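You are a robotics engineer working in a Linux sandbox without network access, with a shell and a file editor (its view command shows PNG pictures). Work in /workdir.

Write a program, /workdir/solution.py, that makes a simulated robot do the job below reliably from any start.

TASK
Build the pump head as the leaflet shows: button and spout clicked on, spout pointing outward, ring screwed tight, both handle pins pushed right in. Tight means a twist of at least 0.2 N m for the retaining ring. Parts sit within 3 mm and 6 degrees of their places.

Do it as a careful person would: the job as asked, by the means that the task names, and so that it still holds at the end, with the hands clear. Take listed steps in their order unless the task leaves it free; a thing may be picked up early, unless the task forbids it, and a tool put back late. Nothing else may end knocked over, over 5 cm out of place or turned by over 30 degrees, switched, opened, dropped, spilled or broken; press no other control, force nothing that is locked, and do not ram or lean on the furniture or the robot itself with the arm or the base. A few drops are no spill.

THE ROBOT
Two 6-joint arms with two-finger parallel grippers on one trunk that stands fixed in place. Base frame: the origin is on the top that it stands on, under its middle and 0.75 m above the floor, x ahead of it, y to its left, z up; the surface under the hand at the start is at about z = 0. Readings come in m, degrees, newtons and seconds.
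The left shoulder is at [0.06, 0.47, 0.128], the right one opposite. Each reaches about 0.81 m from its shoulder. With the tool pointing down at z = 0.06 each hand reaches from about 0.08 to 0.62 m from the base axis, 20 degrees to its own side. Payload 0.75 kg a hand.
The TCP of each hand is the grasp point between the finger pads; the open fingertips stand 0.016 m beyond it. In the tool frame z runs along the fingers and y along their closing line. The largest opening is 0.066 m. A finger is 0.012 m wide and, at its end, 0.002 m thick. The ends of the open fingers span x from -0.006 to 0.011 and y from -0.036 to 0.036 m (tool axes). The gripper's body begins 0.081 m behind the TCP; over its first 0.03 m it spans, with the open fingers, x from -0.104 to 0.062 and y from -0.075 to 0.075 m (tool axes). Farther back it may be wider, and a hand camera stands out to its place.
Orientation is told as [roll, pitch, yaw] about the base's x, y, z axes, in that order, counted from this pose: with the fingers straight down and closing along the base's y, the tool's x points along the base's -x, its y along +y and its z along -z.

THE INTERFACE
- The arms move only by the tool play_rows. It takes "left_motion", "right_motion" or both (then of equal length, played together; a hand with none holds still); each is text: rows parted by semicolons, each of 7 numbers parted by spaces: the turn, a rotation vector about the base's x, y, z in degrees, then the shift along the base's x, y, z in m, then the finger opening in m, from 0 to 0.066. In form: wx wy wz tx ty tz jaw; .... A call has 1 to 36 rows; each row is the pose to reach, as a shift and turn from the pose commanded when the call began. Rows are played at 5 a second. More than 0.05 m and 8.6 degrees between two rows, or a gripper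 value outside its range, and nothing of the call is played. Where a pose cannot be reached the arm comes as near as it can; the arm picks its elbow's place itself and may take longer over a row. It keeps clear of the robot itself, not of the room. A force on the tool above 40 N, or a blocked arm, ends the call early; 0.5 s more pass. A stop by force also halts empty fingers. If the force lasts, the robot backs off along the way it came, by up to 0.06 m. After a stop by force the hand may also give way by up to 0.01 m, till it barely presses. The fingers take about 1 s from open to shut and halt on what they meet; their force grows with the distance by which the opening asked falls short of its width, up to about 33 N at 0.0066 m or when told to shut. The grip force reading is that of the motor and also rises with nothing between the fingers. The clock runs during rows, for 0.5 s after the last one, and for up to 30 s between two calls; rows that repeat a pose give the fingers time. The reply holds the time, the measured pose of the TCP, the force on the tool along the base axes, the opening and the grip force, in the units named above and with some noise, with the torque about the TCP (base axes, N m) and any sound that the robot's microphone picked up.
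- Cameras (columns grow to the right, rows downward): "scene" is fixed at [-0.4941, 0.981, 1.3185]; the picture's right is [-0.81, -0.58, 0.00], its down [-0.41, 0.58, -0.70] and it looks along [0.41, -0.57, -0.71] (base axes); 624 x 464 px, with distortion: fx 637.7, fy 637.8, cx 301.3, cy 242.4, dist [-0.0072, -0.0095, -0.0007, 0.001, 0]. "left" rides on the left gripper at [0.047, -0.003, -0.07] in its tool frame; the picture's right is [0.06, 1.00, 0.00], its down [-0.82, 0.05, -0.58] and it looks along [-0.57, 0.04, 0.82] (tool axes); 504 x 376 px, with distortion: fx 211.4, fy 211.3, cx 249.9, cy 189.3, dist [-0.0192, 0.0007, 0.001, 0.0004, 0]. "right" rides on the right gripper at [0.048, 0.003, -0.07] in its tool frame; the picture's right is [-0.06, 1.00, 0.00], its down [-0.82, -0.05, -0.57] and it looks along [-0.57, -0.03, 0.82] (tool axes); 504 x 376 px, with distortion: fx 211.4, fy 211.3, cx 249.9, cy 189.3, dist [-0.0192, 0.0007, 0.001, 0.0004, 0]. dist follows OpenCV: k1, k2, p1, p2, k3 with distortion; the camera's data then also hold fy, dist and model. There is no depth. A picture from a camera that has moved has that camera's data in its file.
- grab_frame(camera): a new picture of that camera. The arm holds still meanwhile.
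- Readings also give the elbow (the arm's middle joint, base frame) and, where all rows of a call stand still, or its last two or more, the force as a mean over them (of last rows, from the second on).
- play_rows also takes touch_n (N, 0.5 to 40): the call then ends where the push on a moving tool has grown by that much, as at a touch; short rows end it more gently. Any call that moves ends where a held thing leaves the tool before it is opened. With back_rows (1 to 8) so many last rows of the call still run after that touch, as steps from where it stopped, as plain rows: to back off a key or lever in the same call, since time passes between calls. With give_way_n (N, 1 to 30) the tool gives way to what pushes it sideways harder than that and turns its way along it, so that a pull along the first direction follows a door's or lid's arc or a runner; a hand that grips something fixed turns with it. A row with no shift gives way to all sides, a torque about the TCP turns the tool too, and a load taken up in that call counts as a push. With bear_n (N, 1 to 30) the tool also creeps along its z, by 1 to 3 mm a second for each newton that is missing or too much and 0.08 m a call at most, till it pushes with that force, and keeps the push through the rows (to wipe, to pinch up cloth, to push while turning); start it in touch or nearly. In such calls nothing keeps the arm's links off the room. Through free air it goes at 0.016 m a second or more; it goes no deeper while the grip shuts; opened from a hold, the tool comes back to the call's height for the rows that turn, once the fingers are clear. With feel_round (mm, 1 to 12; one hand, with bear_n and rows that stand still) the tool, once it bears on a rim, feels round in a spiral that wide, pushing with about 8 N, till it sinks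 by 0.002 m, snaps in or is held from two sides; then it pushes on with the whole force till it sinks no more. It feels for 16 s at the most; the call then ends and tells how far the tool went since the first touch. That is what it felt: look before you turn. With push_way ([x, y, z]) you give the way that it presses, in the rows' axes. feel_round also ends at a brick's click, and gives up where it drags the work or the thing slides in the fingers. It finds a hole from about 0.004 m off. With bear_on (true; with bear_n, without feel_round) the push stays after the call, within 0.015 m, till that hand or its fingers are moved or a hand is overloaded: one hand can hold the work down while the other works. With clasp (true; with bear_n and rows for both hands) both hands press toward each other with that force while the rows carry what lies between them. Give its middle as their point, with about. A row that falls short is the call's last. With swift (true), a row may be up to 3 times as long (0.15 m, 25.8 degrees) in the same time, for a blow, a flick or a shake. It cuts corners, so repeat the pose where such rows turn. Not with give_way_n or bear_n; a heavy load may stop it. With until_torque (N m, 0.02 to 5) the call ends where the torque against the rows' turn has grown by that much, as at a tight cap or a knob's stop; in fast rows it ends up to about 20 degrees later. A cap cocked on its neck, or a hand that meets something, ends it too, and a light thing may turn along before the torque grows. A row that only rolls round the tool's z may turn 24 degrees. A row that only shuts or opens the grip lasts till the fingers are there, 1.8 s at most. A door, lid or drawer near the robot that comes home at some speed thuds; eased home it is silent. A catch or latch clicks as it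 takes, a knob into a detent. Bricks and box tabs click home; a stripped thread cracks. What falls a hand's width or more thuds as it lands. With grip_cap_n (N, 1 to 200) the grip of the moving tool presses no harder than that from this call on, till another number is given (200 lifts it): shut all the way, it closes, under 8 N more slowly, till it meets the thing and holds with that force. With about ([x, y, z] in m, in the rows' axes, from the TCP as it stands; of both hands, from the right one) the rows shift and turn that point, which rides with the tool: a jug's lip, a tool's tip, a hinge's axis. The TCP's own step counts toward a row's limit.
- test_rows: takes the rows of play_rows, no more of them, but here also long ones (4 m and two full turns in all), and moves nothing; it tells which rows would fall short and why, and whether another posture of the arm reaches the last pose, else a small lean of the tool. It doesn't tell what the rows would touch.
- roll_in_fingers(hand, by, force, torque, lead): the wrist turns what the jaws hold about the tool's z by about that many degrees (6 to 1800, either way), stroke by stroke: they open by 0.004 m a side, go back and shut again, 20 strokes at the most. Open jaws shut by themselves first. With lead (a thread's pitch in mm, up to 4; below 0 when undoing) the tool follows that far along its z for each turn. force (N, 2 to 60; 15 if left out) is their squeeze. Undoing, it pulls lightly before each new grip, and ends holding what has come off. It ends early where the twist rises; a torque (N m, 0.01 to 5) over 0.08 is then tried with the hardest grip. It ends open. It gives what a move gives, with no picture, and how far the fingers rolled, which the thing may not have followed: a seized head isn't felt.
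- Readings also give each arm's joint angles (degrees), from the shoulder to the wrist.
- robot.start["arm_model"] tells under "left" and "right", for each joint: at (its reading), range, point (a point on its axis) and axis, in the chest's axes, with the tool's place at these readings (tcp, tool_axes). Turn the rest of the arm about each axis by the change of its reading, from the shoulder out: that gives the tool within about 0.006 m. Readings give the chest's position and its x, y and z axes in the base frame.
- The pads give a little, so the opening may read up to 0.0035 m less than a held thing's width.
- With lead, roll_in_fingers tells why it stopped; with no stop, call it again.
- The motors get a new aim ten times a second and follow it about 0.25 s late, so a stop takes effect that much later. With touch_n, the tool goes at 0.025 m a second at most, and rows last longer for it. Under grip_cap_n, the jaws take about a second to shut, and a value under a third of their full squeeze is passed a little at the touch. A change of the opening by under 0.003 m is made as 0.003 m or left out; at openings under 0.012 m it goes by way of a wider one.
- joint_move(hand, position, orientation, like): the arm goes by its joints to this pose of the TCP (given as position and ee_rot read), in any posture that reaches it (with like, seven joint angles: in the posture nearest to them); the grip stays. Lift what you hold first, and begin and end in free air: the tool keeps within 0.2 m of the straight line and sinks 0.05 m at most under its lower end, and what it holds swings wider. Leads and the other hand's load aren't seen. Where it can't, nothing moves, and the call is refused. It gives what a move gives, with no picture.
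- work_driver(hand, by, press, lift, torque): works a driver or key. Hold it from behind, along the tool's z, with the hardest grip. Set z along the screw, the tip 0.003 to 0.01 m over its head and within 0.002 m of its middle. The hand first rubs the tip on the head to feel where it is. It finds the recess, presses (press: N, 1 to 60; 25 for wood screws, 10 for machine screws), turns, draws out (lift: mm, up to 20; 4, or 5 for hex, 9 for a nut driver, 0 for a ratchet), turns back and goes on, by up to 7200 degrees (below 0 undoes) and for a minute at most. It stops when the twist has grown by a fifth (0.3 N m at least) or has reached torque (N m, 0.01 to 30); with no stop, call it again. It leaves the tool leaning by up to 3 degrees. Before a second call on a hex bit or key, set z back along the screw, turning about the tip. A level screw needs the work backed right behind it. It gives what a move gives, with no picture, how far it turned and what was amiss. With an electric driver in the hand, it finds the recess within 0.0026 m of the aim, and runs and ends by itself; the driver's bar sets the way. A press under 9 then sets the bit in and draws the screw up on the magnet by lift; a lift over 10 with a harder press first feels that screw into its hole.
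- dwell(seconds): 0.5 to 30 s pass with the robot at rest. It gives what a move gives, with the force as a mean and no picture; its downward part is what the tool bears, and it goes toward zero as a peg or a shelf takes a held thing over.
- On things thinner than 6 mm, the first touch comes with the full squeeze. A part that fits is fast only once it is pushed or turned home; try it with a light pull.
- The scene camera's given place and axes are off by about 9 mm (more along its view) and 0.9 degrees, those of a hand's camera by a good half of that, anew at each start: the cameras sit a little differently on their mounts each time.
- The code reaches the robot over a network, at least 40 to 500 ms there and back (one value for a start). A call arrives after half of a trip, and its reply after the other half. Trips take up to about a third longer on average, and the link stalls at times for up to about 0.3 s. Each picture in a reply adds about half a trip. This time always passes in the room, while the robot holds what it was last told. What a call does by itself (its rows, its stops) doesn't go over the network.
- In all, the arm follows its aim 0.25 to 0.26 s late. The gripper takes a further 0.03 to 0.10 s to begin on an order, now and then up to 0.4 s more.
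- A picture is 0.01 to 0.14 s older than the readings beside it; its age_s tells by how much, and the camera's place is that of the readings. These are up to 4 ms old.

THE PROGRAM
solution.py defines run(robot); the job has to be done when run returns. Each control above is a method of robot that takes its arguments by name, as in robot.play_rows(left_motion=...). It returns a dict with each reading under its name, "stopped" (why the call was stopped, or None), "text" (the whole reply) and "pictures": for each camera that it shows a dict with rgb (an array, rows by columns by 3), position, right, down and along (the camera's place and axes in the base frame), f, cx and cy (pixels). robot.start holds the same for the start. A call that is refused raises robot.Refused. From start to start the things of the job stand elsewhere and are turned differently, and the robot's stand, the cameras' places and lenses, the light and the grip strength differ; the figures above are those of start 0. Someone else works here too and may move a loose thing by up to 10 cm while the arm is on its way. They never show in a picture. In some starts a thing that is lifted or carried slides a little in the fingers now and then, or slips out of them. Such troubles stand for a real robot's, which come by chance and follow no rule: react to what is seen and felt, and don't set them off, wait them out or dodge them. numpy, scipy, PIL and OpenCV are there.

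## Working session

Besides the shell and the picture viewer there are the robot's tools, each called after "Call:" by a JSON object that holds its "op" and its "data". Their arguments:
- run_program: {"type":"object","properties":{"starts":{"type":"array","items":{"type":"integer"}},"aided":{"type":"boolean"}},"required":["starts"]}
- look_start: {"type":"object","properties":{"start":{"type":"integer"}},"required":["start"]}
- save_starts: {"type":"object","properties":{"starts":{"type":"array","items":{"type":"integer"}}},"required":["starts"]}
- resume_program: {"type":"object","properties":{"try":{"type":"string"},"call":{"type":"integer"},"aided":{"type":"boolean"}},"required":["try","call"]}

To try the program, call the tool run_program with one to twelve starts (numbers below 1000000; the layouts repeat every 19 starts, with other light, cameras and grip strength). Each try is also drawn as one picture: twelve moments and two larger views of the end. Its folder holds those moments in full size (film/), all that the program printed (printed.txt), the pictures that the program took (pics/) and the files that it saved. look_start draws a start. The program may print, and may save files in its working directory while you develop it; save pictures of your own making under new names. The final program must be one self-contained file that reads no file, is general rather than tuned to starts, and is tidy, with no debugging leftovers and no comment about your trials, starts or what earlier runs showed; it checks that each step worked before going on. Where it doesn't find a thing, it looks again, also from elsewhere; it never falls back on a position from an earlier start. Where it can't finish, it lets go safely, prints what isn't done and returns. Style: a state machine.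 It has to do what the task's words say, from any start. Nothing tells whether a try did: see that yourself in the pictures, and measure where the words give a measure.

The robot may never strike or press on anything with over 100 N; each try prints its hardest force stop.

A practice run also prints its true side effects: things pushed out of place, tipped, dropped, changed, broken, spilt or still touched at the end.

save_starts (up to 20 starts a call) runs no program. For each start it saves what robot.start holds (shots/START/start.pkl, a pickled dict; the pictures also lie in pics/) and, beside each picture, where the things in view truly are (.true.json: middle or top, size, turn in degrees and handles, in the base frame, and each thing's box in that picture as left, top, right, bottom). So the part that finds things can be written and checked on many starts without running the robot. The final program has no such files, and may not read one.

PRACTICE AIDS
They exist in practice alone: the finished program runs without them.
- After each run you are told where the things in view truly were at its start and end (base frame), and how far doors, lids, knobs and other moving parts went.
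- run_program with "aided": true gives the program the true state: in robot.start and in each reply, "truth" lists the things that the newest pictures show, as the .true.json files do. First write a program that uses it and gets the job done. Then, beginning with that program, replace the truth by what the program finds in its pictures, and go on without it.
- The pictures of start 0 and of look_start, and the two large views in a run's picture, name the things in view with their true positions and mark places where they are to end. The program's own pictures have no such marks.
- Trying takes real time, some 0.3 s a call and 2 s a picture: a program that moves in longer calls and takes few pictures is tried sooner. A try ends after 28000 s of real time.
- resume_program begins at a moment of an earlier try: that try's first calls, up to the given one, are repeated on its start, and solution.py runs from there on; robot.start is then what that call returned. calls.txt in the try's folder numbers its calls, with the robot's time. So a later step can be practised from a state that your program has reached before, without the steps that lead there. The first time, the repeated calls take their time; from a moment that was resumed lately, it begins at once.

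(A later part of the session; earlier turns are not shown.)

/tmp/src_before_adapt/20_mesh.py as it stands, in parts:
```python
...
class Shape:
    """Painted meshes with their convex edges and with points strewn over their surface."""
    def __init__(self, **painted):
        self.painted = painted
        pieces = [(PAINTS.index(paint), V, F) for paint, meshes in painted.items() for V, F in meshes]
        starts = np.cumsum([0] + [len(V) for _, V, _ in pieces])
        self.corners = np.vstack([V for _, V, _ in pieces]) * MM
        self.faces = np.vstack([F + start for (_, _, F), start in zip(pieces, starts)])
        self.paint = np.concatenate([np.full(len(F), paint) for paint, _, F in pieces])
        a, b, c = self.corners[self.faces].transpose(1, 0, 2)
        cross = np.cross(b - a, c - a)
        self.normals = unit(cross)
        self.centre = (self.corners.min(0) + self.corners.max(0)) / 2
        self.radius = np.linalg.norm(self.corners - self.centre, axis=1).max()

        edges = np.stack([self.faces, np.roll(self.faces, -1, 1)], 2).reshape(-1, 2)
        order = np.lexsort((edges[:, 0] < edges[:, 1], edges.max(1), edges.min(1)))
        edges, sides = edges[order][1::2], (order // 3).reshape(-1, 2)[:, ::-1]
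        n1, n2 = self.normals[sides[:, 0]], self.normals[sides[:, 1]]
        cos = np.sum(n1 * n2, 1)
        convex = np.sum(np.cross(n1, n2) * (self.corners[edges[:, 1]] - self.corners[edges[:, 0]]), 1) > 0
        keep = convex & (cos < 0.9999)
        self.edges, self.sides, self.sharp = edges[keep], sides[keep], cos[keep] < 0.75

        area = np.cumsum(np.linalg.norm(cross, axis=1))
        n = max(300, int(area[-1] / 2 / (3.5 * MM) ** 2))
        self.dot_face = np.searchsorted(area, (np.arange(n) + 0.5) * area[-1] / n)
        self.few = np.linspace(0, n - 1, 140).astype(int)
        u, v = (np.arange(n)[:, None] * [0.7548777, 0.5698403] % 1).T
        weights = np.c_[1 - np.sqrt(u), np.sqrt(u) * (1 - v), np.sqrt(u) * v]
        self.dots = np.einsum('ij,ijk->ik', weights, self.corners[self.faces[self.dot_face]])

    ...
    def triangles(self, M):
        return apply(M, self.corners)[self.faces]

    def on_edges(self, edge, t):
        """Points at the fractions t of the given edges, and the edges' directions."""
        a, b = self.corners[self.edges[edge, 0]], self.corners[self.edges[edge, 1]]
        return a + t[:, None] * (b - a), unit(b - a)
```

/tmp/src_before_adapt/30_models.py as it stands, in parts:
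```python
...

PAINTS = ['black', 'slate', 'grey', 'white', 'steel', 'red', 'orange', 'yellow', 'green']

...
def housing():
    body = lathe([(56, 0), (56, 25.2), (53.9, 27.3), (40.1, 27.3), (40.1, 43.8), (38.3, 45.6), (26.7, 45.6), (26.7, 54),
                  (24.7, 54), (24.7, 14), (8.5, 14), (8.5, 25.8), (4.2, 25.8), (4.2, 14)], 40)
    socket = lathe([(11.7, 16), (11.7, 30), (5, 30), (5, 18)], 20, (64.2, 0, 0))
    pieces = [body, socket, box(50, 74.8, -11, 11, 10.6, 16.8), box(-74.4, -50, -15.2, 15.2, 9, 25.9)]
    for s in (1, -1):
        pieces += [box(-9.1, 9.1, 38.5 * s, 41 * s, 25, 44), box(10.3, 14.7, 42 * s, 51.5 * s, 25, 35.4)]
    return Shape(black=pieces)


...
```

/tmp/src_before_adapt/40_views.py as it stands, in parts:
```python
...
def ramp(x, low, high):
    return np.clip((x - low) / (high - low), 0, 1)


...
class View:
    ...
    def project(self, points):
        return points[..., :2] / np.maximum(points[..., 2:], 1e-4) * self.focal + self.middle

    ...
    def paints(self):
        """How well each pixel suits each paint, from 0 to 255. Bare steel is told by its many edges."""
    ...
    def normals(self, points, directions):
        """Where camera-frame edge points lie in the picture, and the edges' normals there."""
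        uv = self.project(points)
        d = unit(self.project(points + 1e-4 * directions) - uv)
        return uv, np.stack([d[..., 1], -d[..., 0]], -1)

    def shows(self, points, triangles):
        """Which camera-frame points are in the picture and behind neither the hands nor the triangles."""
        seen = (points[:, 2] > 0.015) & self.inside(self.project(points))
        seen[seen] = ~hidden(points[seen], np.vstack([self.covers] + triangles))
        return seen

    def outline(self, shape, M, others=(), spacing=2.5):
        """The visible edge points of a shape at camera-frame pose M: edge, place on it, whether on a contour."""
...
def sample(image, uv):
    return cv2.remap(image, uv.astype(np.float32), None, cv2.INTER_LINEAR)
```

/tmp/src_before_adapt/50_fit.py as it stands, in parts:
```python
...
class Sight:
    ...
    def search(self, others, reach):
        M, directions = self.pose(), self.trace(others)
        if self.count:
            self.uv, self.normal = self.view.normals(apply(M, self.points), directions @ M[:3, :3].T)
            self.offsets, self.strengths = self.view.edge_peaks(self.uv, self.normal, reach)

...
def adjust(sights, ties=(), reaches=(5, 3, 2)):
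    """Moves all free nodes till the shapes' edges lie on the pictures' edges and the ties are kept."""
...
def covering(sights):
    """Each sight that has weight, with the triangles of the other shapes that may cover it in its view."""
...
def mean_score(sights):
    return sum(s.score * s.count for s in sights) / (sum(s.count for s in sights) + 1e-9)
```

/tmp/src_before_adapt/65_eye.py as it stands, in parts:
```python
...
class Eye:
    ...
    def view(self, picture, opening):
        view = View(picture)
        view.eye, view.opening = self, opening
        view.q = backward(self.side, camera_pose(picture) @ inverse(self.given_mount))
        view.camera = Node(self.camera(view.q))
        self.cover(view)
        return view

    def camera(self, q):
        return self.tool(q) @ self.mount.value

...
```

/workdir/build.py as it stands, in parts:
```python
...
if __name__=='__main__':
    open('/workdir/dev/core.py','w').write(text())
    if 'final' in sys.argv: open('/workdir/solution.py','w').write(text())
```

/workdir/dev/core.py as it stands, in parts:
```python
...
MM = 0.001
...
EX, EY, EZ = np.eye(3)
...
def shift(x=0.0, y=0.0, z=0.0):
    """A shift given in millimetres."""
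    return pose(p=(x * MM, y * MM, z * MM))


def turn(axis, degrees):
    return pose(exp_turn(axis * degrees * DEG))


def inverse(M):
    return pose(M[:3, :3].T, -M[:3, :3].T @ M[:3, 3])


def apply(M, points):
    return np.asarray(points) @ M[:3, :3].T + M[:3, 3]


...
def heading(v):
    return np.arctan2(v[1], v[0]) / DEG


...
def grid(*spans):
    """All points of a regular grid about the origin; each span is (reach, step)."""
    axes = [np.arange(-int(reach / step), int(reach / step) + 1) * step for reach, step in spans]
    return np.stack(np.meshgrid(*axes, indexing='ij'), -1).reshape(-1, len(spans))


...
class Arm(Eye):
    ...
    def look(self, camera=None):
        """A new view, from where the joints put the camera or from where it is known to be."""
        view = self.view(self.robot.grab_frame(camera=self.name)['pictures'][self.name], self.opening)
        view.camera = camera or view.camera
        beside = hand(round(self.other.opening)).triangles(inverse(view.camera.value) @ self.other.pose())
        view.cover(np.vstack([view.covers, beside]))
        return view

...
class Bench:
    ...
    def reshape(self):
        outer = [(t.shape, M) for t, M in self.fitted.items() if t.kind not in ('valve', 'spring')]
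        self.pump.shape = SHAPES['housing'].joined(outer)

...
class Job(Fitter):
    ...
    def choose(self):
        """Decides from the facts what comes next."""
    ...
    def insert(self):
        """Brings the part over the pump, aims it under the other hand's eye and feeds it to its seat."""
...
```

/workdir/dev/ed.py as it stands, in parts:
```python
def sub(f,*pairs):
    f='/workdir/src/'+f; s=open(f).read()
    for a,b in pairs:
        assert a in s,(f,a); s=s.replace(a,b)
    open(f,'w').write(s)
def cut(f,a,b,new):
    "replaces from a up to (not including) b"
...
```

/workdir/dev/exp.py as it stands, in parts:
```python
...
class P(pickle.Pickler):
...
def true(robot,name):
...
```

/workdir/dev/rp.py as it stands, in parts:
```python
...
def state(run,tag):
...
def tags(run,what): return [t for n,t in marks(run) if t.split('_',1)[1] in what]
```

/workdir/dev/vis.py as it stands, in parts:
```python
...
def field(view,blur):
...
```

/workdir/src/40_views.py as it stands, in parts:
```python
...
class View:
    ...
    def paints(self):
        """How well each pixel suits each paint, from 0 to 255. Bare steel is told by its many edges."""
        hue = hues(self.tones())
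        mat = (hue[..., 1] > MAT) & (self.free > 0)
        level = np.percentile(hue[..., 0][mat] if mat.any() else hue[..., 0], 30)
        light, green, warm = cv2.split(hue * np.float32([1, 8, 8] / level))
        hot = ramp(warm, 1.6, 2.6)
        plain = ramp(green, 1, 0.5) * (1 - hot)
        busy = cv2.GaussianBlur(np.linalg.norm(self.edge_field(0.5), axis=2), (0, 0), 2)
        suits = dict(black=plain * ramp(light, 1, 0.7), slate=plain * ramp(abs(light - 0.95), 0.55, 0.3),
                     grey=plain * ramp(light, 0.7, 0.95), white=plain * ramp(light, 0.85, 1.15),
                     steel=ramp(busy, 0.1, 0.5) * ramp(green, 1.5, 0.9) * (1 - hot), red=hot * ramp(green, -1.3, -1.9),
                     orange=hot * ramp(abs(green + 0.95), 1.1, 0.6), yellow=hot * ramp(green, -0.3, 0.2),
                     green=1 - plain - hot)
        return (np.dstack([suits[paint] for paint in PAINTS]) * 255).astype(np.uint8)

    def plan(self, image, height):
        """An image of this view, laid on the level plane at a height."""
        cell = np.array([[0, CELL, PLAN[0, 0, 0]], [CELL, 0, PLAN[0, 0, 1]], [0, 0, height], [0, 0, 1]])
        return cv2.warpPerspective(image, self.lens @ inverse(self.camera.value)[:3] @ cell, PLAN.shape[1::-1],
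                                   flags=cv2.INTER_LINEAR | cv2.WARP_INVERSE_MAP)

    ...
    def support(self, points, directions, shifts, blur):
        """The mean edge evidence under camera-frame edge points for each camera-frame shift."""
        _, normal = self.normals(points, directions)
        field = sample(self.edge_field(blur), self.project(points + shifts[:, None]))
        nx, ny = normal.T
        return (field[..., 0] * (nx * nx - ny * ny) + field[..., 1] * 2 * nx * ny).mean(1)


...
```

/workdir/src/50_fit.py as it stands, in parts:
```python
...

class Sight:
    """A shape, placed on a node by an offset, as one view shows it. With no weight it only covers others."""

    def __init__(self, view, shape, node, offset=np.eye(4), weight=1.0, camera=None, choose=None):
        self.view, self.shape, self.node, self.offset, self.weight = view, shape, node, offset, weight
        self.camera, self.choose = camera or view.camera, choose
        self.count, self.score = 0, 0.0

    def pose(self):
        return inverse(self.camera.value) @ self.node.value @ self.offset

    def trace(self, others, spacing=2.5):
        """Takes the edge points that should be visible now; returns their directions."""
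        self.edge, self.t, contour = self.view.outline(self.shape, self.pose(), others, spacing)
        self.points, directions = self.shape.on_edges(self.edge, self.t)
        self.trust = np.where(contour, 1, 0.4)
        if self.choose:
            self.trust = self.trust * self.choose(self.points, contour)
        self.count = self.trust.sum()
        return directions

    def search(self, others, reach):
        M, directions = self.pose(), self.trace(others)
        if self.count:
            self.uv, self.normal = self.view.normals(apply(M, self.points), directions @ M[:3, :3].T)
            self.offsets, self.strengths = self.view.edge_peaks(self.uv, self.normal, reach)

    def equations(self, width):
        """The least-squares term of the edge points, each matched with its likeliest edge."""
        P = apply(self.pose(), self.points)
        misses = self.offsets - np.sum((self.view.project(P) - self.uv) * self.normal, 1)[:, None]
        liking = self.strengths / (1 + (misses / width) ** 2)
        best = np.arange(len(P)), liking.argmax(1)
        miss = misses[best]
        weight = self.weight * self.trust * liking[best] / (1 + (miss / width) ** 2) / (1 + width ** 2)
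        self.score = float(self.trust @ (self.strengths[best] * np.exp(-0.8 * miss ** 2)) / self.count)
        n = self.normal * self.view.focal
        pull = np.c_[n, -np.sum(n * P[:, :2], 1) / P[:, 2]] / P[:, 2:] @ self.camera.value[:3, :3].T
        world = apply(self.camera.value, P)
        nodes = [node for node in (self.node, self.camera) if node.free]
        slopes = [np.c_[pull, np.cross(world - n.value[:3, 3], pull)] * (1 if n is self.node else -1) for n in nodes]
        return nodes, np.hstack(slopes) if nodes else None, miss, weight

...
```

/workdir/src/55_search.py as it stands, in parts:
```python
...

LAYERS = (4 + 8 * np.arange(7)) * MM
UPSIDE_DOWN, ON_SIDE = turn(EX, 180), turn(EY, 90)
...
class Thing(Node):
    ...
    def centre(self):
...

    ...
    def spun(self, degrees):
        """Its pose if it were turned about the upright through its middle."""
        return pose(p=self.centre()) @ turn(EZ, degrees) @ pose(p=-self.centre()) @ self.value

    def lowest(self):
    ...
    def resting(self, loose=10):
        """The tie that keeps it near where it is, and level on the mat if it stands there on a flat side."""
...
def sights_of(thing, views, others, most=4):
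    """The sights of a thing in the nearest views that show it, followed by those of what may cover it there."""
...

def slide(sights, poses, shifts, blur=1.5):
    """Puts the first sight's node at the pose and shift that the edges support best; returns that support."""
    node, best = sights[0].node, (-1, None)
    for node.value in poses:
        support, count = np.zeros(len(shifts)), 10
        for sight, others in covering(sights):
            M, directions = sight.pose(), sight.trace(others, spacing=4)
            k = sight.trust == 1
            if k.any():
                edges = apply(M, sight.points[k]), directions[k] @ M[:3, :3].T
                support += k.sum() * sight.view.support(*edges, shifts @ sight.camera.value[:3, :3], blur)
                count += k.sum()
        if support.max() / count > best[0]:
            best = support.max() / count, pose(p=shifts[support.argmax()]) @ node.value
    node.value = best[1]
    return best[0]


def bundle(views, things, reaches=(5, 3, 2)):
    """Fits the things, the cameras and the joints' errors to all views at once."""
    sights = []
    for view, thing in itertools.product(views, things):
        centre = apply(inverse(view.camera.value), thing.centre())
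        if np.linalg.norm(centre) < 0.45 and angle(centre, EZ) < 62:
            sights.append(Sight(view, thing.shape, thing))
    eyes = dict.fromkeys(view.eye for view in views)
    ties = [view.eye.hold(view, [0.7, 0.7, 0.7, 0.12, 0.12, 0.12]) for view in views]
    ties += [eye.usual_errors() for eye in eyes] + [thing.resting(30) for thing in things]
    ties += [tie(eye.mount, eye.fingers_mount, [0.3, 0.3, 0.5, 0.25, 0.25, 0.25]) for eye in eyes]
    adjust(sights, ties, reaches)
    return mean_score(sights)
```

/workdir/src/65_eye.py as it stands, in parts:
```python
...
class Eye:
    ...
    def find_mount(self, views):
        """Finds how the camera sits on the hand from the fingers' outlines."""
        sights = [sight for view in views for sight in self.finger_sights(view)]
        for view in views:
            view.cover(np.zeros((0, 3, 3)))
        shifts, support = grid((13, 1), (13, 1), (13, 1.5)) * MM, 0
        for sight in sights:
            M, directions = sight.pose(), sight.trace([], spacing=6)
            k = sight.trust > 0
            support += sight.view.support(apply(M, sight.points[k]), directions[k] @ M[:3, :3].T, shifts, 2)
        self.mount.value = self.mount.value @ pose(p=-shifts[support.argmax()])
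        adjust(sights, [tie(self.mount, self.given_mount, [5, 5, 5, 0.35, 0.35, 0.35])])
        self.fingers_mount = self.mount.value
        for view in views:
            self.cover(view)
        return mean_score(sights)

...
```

View /workdir/v/a.png

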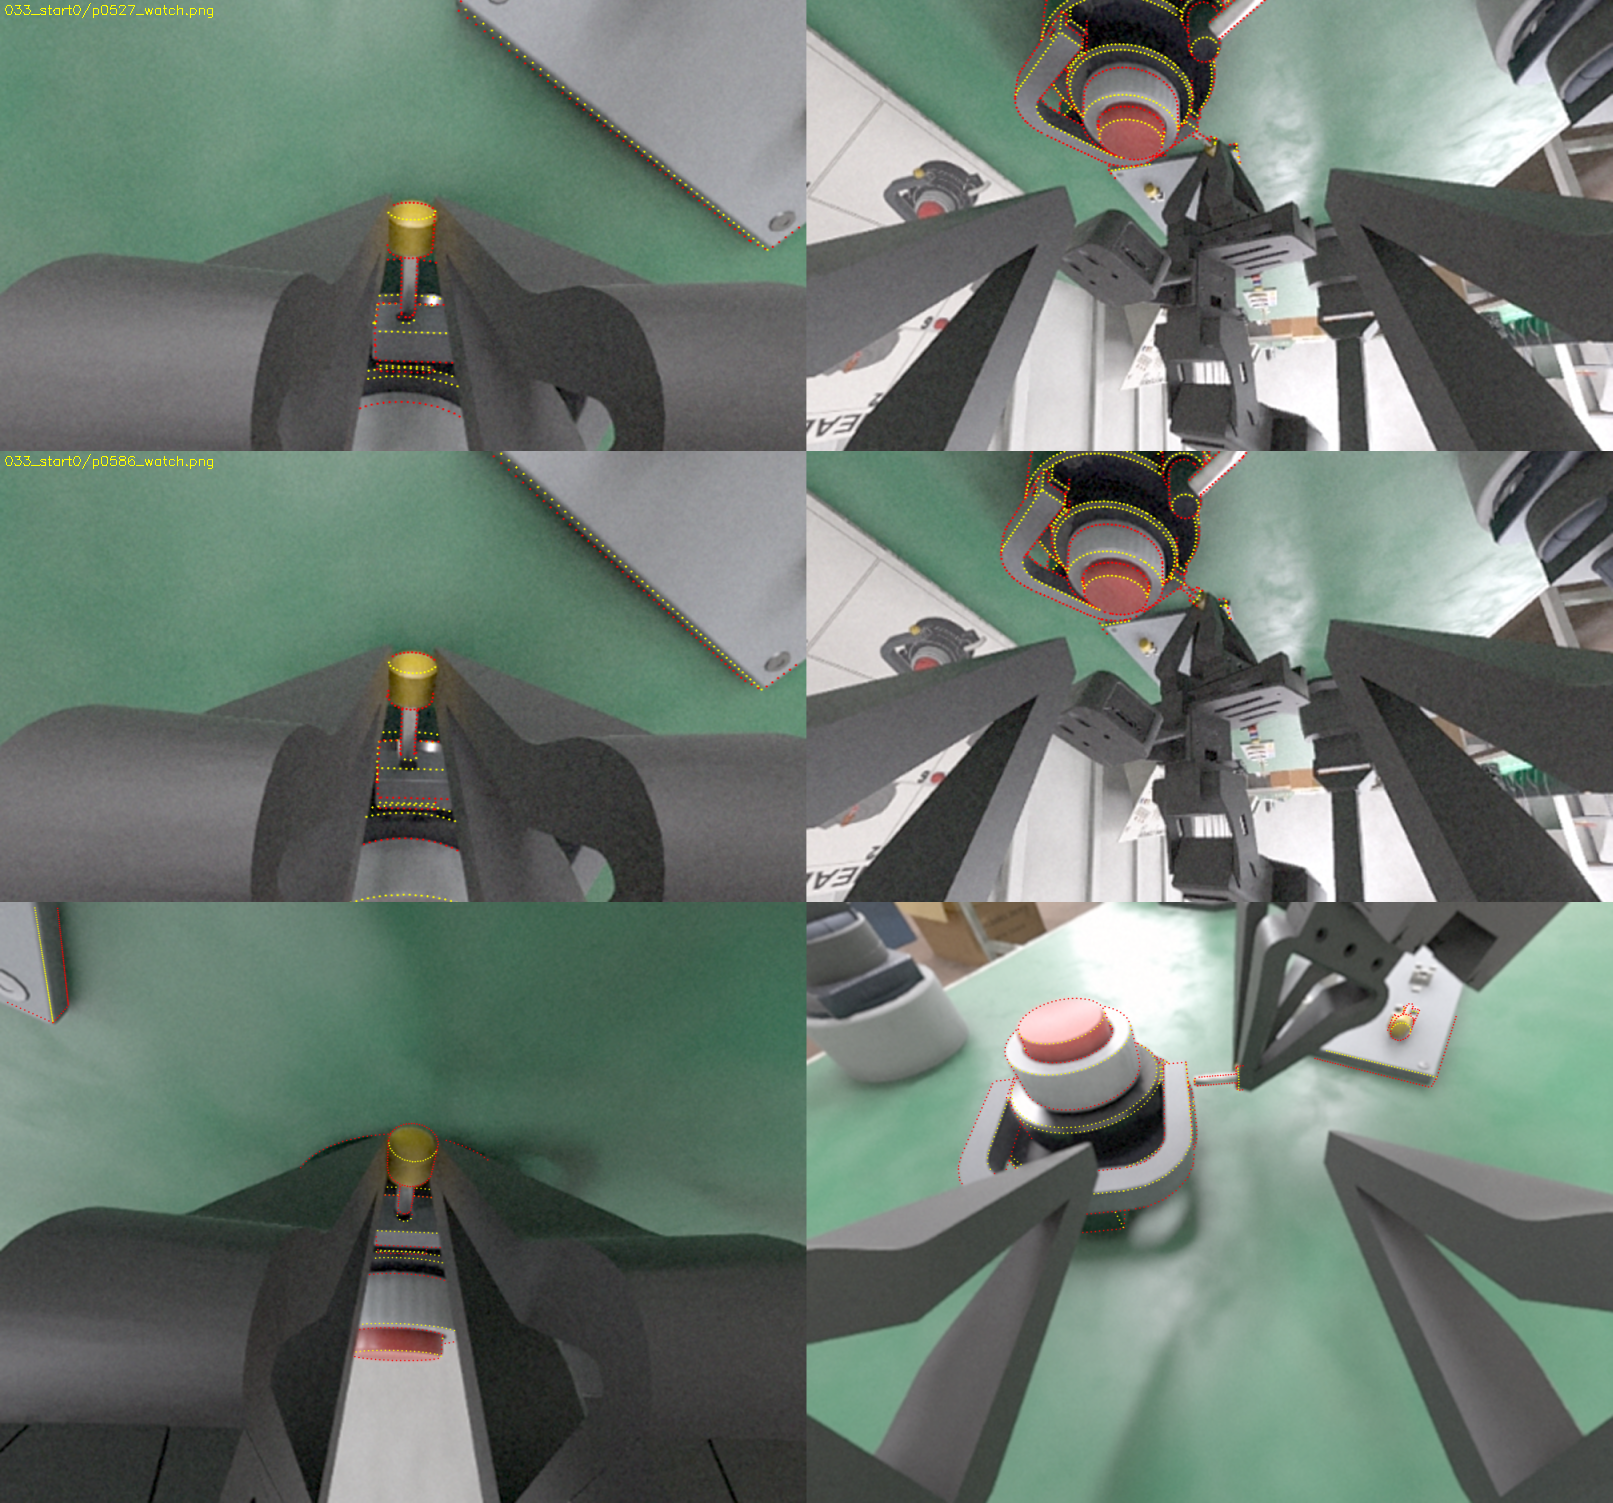

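```bash
cd /workdir; cat > /tmp/e.py <<'E'
import sys; sys.path.insert(0,'/workdir/dev')
from ed import *
sub('20_mesh.py',("""        self.edges, self.sides, self.sharp = edges[keep], sides[keep], cos[keep] < 0.75
""","""        self.edges, self.sides, self.sharp = edges[keep], sides[keep], cos[keep] < 0.75
        self.glossy = self.paint[self.sides[:, 0]] == PAINTS.index('gloss')
        self.topside = np.maximum(n1, n2)[keep, 2] > 0.5
"""))
sub('30_models.py',("PAINTS = ['black', 'slate',","PAINTS = ['black', 'gloss', 'slate',"),("    return Shape(black=pieces)","    return Shape(gloss=pieces)"))
sub('40_views.py',("""        suits = dict(black=plain * ramp(light, 1, 0.7), slate=plain * ramp(abs(light - 0.95), 0.55, 0.3),
""","""        suits = dict(black=plain * ramp(light, 1, 0.7), gloss=plain * ramp(light, 1.2, 0.8),
                     slate=plain * ramp(abs(light - 0.95), 0.55, 0.3),
"""))
cut('50_fit.py','class Sight:','    def search(self','''class Sight:
    """A shape, placed on a node by an offset, as one view shows it. With no weight it only covers others."""

    def __init__(self, view, shape, node, offset=np.eye(4), weight=1.0, camera=None, choose=None, most=np.inf):
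        self.view, self.shape, self.node, self.offset, self.weight = view, shape, node, offset, weight
        self.camera, self.choose, self.most = camera or view.camera, choose, most
        self.count, self.score = 0, 0.0

    def pose(self):
        return inverse(self.camera.value) @ self.node.value @ self.offset

    def trace(self, others, spacing=2.5):
        """Takes the edge points that should be visible now; returns their directions.

        The walls of a glossy thing mirror the mat, so there only the edges of its upper faces are trusted."""
        self.edge, self.t, contour = self.view.outline(self.shape, self.pose(), others, spacing)
        self.points, directions = self.shape.on_edges(self.edge, self.t)
        self.clear = np.where(self.shape.glossy[self.edge], self.shape.topside[self.edge], contour)
        self.trust = np.where(self.clear, 1, 0.4)
        if self.choose:
            self.trust = self.trust * self.choose(self.points, contour)
        self.trust = self.trust / max(1, self.trust.sum() * spacing / self.most)
        self.count = self.trust.sum()
        return directions

    def upper_dots(self, others, most=200):
        """The visible dots on the shape's upward faces, in the camera's frame, and their paints."""
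        shape, M = self.shape, self.pose()
        k = np.flatnonzero(shape.normals[shape.dot_face] @ (self.node.value @ self.offset)[2, :3] > 0.4)
        k = k[::1 + len(k) // most]
        points = apply(M, shape.dots[k])
        seen = self.view.shows(points, [shape.triangles(M), *others])
        return points[seen], shape.paint[shape.dot_face[k[seen]]]

''')
sub('40_views.py',('''    def plan(self, image, height):''','''    def solid(self, points):
        """For camera-frame points, from -1 where the picture shows the mat to 1 where it does not."""
        return 1 - sample(self.paints()[..., PAINTS.index('green')], self.project(points)) / 127.5

    def plan(self, image, height):'''))
cut('55_search.py','def slide(','def bundle(','''def slide(sights, poses, shifts, riders=(), blur=1.5):
    """Puts the first sight's node at the pose and shift that the pictures support best; returns that support.

    Other nodes may ride along with the shift."""
    node, best = sights[0].node, (-np.inf, None, None)
    for node.value in poses:
        support, count = np.zeros(len(shifts)), 10
        for sight, others in covering(sights):
            way = (sight.node in [node, *riders]) - (sight.camera in riders)
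            if way:
                M, moves = sight.pose(), way * shifts @ sight.camera.value[:3, :3]
                directions, (dots, _), k = sight.trace(others, spacing=4), sight.upper_dots(others, 60), sight.clear
                if sight.trust[k].sum():
                    edges = apply(M, sight.points[k]), directions[k] @ M[:3, :3].T
                    support += sight.view.support(*edges, moves, blur) @ sight.trust[k]
                    count += sight.trust[k].sum()
                    if len(dots):
                        support += SOLID * sight.trust[k].sum() * (sight.view.solid(dots + moves[:, None]).mean(1) - 1)
        best = max(best, (support.max() / count, node.value, pose(p=shifts[support.argmax()])), key=first)
    node.value = best[1]
    for moved in [node, *riders]:
        moved.value = best[2] @ moved.value
    return best[0]


def orient(sights):
    """Turns the pump about its axis till the upper faces of all that juts out of it lie least on bare mat."""
    pump, scores = sights[0].node, np.zeros(120)
    shape, poses = pump.shape, [pump.value @ turn(EZ, 3 * k) for k in range(len(scores))]
    dots = shape.dots[(shape.normals[shape.dot_face, 2] > 0.5) & (np.hypot(*shape.dots[:, :2].T) > 57 * MM)]
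    for sight, others in covering(sights):
        for k, M in enumerate(inverse(sight.camera.value) @ poses):
            points = apply(M, dots)
            seen = sight.view.shows(points, [shape.triangles(M), *others])
            scores[k] += sight.view.solid(points[None])[0] @ seen
    pump.value = poses[scores.argmax()]
    return scores


''')
sub('55_search.py',("LAYERS = (4","SOLID = 0.15                                                 # the weight of a thing's area against its edges\nLAYERS = (4"),
("""        return pose(p=self.centre()) @ turn(EZ, degrees) @ pose(p=-self.centre()) @ self.value
""","""        middle = self.value[:3, 3] if self.kind == 'housing' else self.centre()
        return pose(p=middle) @ turn(EZ, degrees) @ pose(p=-middle) @ self.value
"""))
sub('40_views.py',('''        """The mean edge evidence under camera-frame edge points for each camera-frame shift."""''','''        """The edge evidence under camera-frame edge points for each camera-frame shift."""'''),
("return (field[..., 0] * (nx * nx - ny * ny) + field[..., 1] * 2 * nx * ny).mean(1)","return field[..., 0] * (nx * nx - ny * ny) + field[..., 1] * 2 * nx * ny"))
sub('65_eye.py',("directions[k] @ M[:3, :3].T, shifts, 2)","directions[k] @ M[:3, :3].T, shifts, 2).mean(1)"))
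E
cp -r src /tmp/src_033; python3 /tmp/e.py; python3 build.py; cat dev/d3.py; cat > /tmp/t.py <<'E'
import sys; sys.path.insert(0,'/workdir/dev')
from rp import *
for run in ('033_start10','033_start0','033_start2'):
  for t in tags(run,['screw']):
    job,it=state(run,t); P=job.pump
    vs=[a.look() for n,a in it][1:]
    job.fitted[next(t for t in job.fitted if t.kind=='ring')]=shift(z=48); job.reshape()
    for use in (vs,vs[:1],vs[1:]):
        P0=P.value; t0=time.time()
        S=sights_of(P,use,job.things); slide(S,[P.value],grid((10,1),(10,1),(0,1))*MM)
        sc=orient(S); k=sc.argmax(); y1=heading(P.value[:3,0]); adjust(S,[P.resting()],(4,2,2))
        other=np.roll(sc,-k)[8:-8].max()
        print(run,t,len(use),'best %.0f other %.0f yaw %.1f -> %.1f true %.0f sc %.2f'%(sc.max(),other,y1,heading(P.value[:3,0]),(true(job.robot,'housing')[0][1]-90+180)%360-180,mean_score(S)),'%.1fs'%(time.time()-t0))
        P.value=P0
E
export OMP_NUM_THREADS=1; python3 /tmp/t.py
```

```text
from lined import *
from multiprocessing import Pool
class Fake:
    def __init__(s,n): s.start=start(n)
def one(s):
    eyes,V=lined(s); P,T=truths(s); t0=time.time(); out=[f'{s:2d}']
    b=Job(Fake(s))
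    for kinds,reaches in ((LARGE,(6,4,3)),(SMALL,(3,2))):
        for th in (t for t in b.things if t.kind in kinds):
            b.locate(th,V); k=th.kind
            tr=[M for n,M in P.items() if n.rstrip('01')==k]; c=SHAPES[k].centre
            good=lambda M:any(np.linalg.norm(apply(M,c)-apply(N,c))<0.014 and ((M[:3,2]@N[:3,2]>0.9 or k in('spring','pin') and M[:3,2]@N[:3,2]<-0.9 and (k!='pin' or s==9)) and (k in ROUND or M[:3,0]@N[:3,0]>0.95)) for N in tr)
            bad=[x for x in find.last if not good(x.value)]; f=lambda x:'%d/%d'%(100*x.score,100*x.notes[1])
            out.append(k[:4]+(' ' if good(th.value) else ' XX' if tr else ' ??')+f(find.last[0])+(' '+f(bad[0]) if bad and bad[0] is not find.last[0] else ''))
            if k=='tray': b.ground=open_ground(V,b.standing())
        bundle(V,b.standing(),reaches)
    b.ground=open_ground(V,b.standing())
    pickle.dump(([(t.kind,t.value) for t in b.things],b.ground),open(f'ba/found{s}.pkl','wb'))
    print('|'.join(out),'%ds'%(time.time()-t0),flush=True)
if __name__=='__main__':
    with Pool(2) as p: p.map(one,list(map(int,sys.argv[1:])) or range(19),1)
033_start10 294_screw 2 best 101 other 69 yaw 137.4 -> 136.7 true 137 sc 0.47 0.3s
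033_start10 294_screw 1 best 43 other 29 yaw 134.4 -> 136.5 true 137 sc 0.52 0.1s
033_start10 294_screw 1 best 60 other 45 yaw 137.4 -> 136.7 true 137 sc 0.48 0.1s
033_start10 328_screw 2 best 79 other 58 yaw 91.9 -> 90.6 true 90 sc 0.42 0.2s
033_start10 328_screw 1 best 22 other 16 yaw 91.9 -> 90.4 true 90 sc 0.46 0.1s
033_start10 328_screw 1 best 55 other 44 yaw 91.9 -> 90.7 true 90 sc 0.48 0.1s
033_start10 356_screw 2 best 108 other 78 yaw 37.6 -> 39.5 true 39 sc 0.42 0.2s
033_start10 356_screw 1 best 49 other 35 yaw 37.6 -> 39.1 true 39 sc 0.46 0.1s
033_start10 356_screw 1 best 57 other 48 yaw 37.6 -> 39.5 true 39 sc 0.46 0.1s
033_start0 262_screw 2 best 81 other 67 yaw 29.0 -> 28.3 true 29 sc 0.44 0.3s
033_start0 262_screw 1 best 62 other 45 yaw 29.0 -> 28.1 true 29 sc 0.48 0.1s
033_start0 262_screw 1 best 26 other 25 yaw 29.0 -> 28.5 true 29 sc 0.47 0.1s
033_start0 300_screw 2 best 127 other 82 yaw -28.8 -> -28.5 true -28 sc 0.37 0.3s
033_start0 300_screw 1 best 61 other 39 yaw -28.8 -> -28.5 true -28 sc 0.41 0.1s
033_start0 300_screw 1 best 67 other 43 yaw -28.8 -> -28.4 true -28 sc 0.43 0.1s
033_start0 330_screw 2 best 122 other 94 yaw 130.7 -> 131.2 true 132 sc 0.37 0.2s
033_start0 330_screw 1 best 63 other 51 yaw 130.7 -> 131.1 true 132 sc 0.41 0.1s
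033_start0 330_screw 1 best 61 other 54 yaw 130.7 -> 131.5 true 132 sc 0.42 0.1s
033_start2 271_screw 2 best 90 other 76 yaw 17.6 -> 18.1 true 17 sc 0.45 0.3s
033_start2 271_screw 1 best 64 other 44 yaw 17.6 -> 17.3 true 17 sc 0.50 0.1s
033_start2 271_screw 1 best 29 other 28 yaw 17.6 -> 17.7 true 17 sc 0.57 0.1s
033_start2 307_screw 2 best 114 other 78 yaw -9.4 -> -10.0 true -11 sc 0.42 0.3s
033_start2 307_screw 1 best 56 other 42 yaw -9.4 -> -10.2 true -11 sc 0.44 0.1s
033_start2 307_screw 1 best 59 other 44 yaw -9.4 -> -10.6 true -11 sc 0.49 0.1s
```

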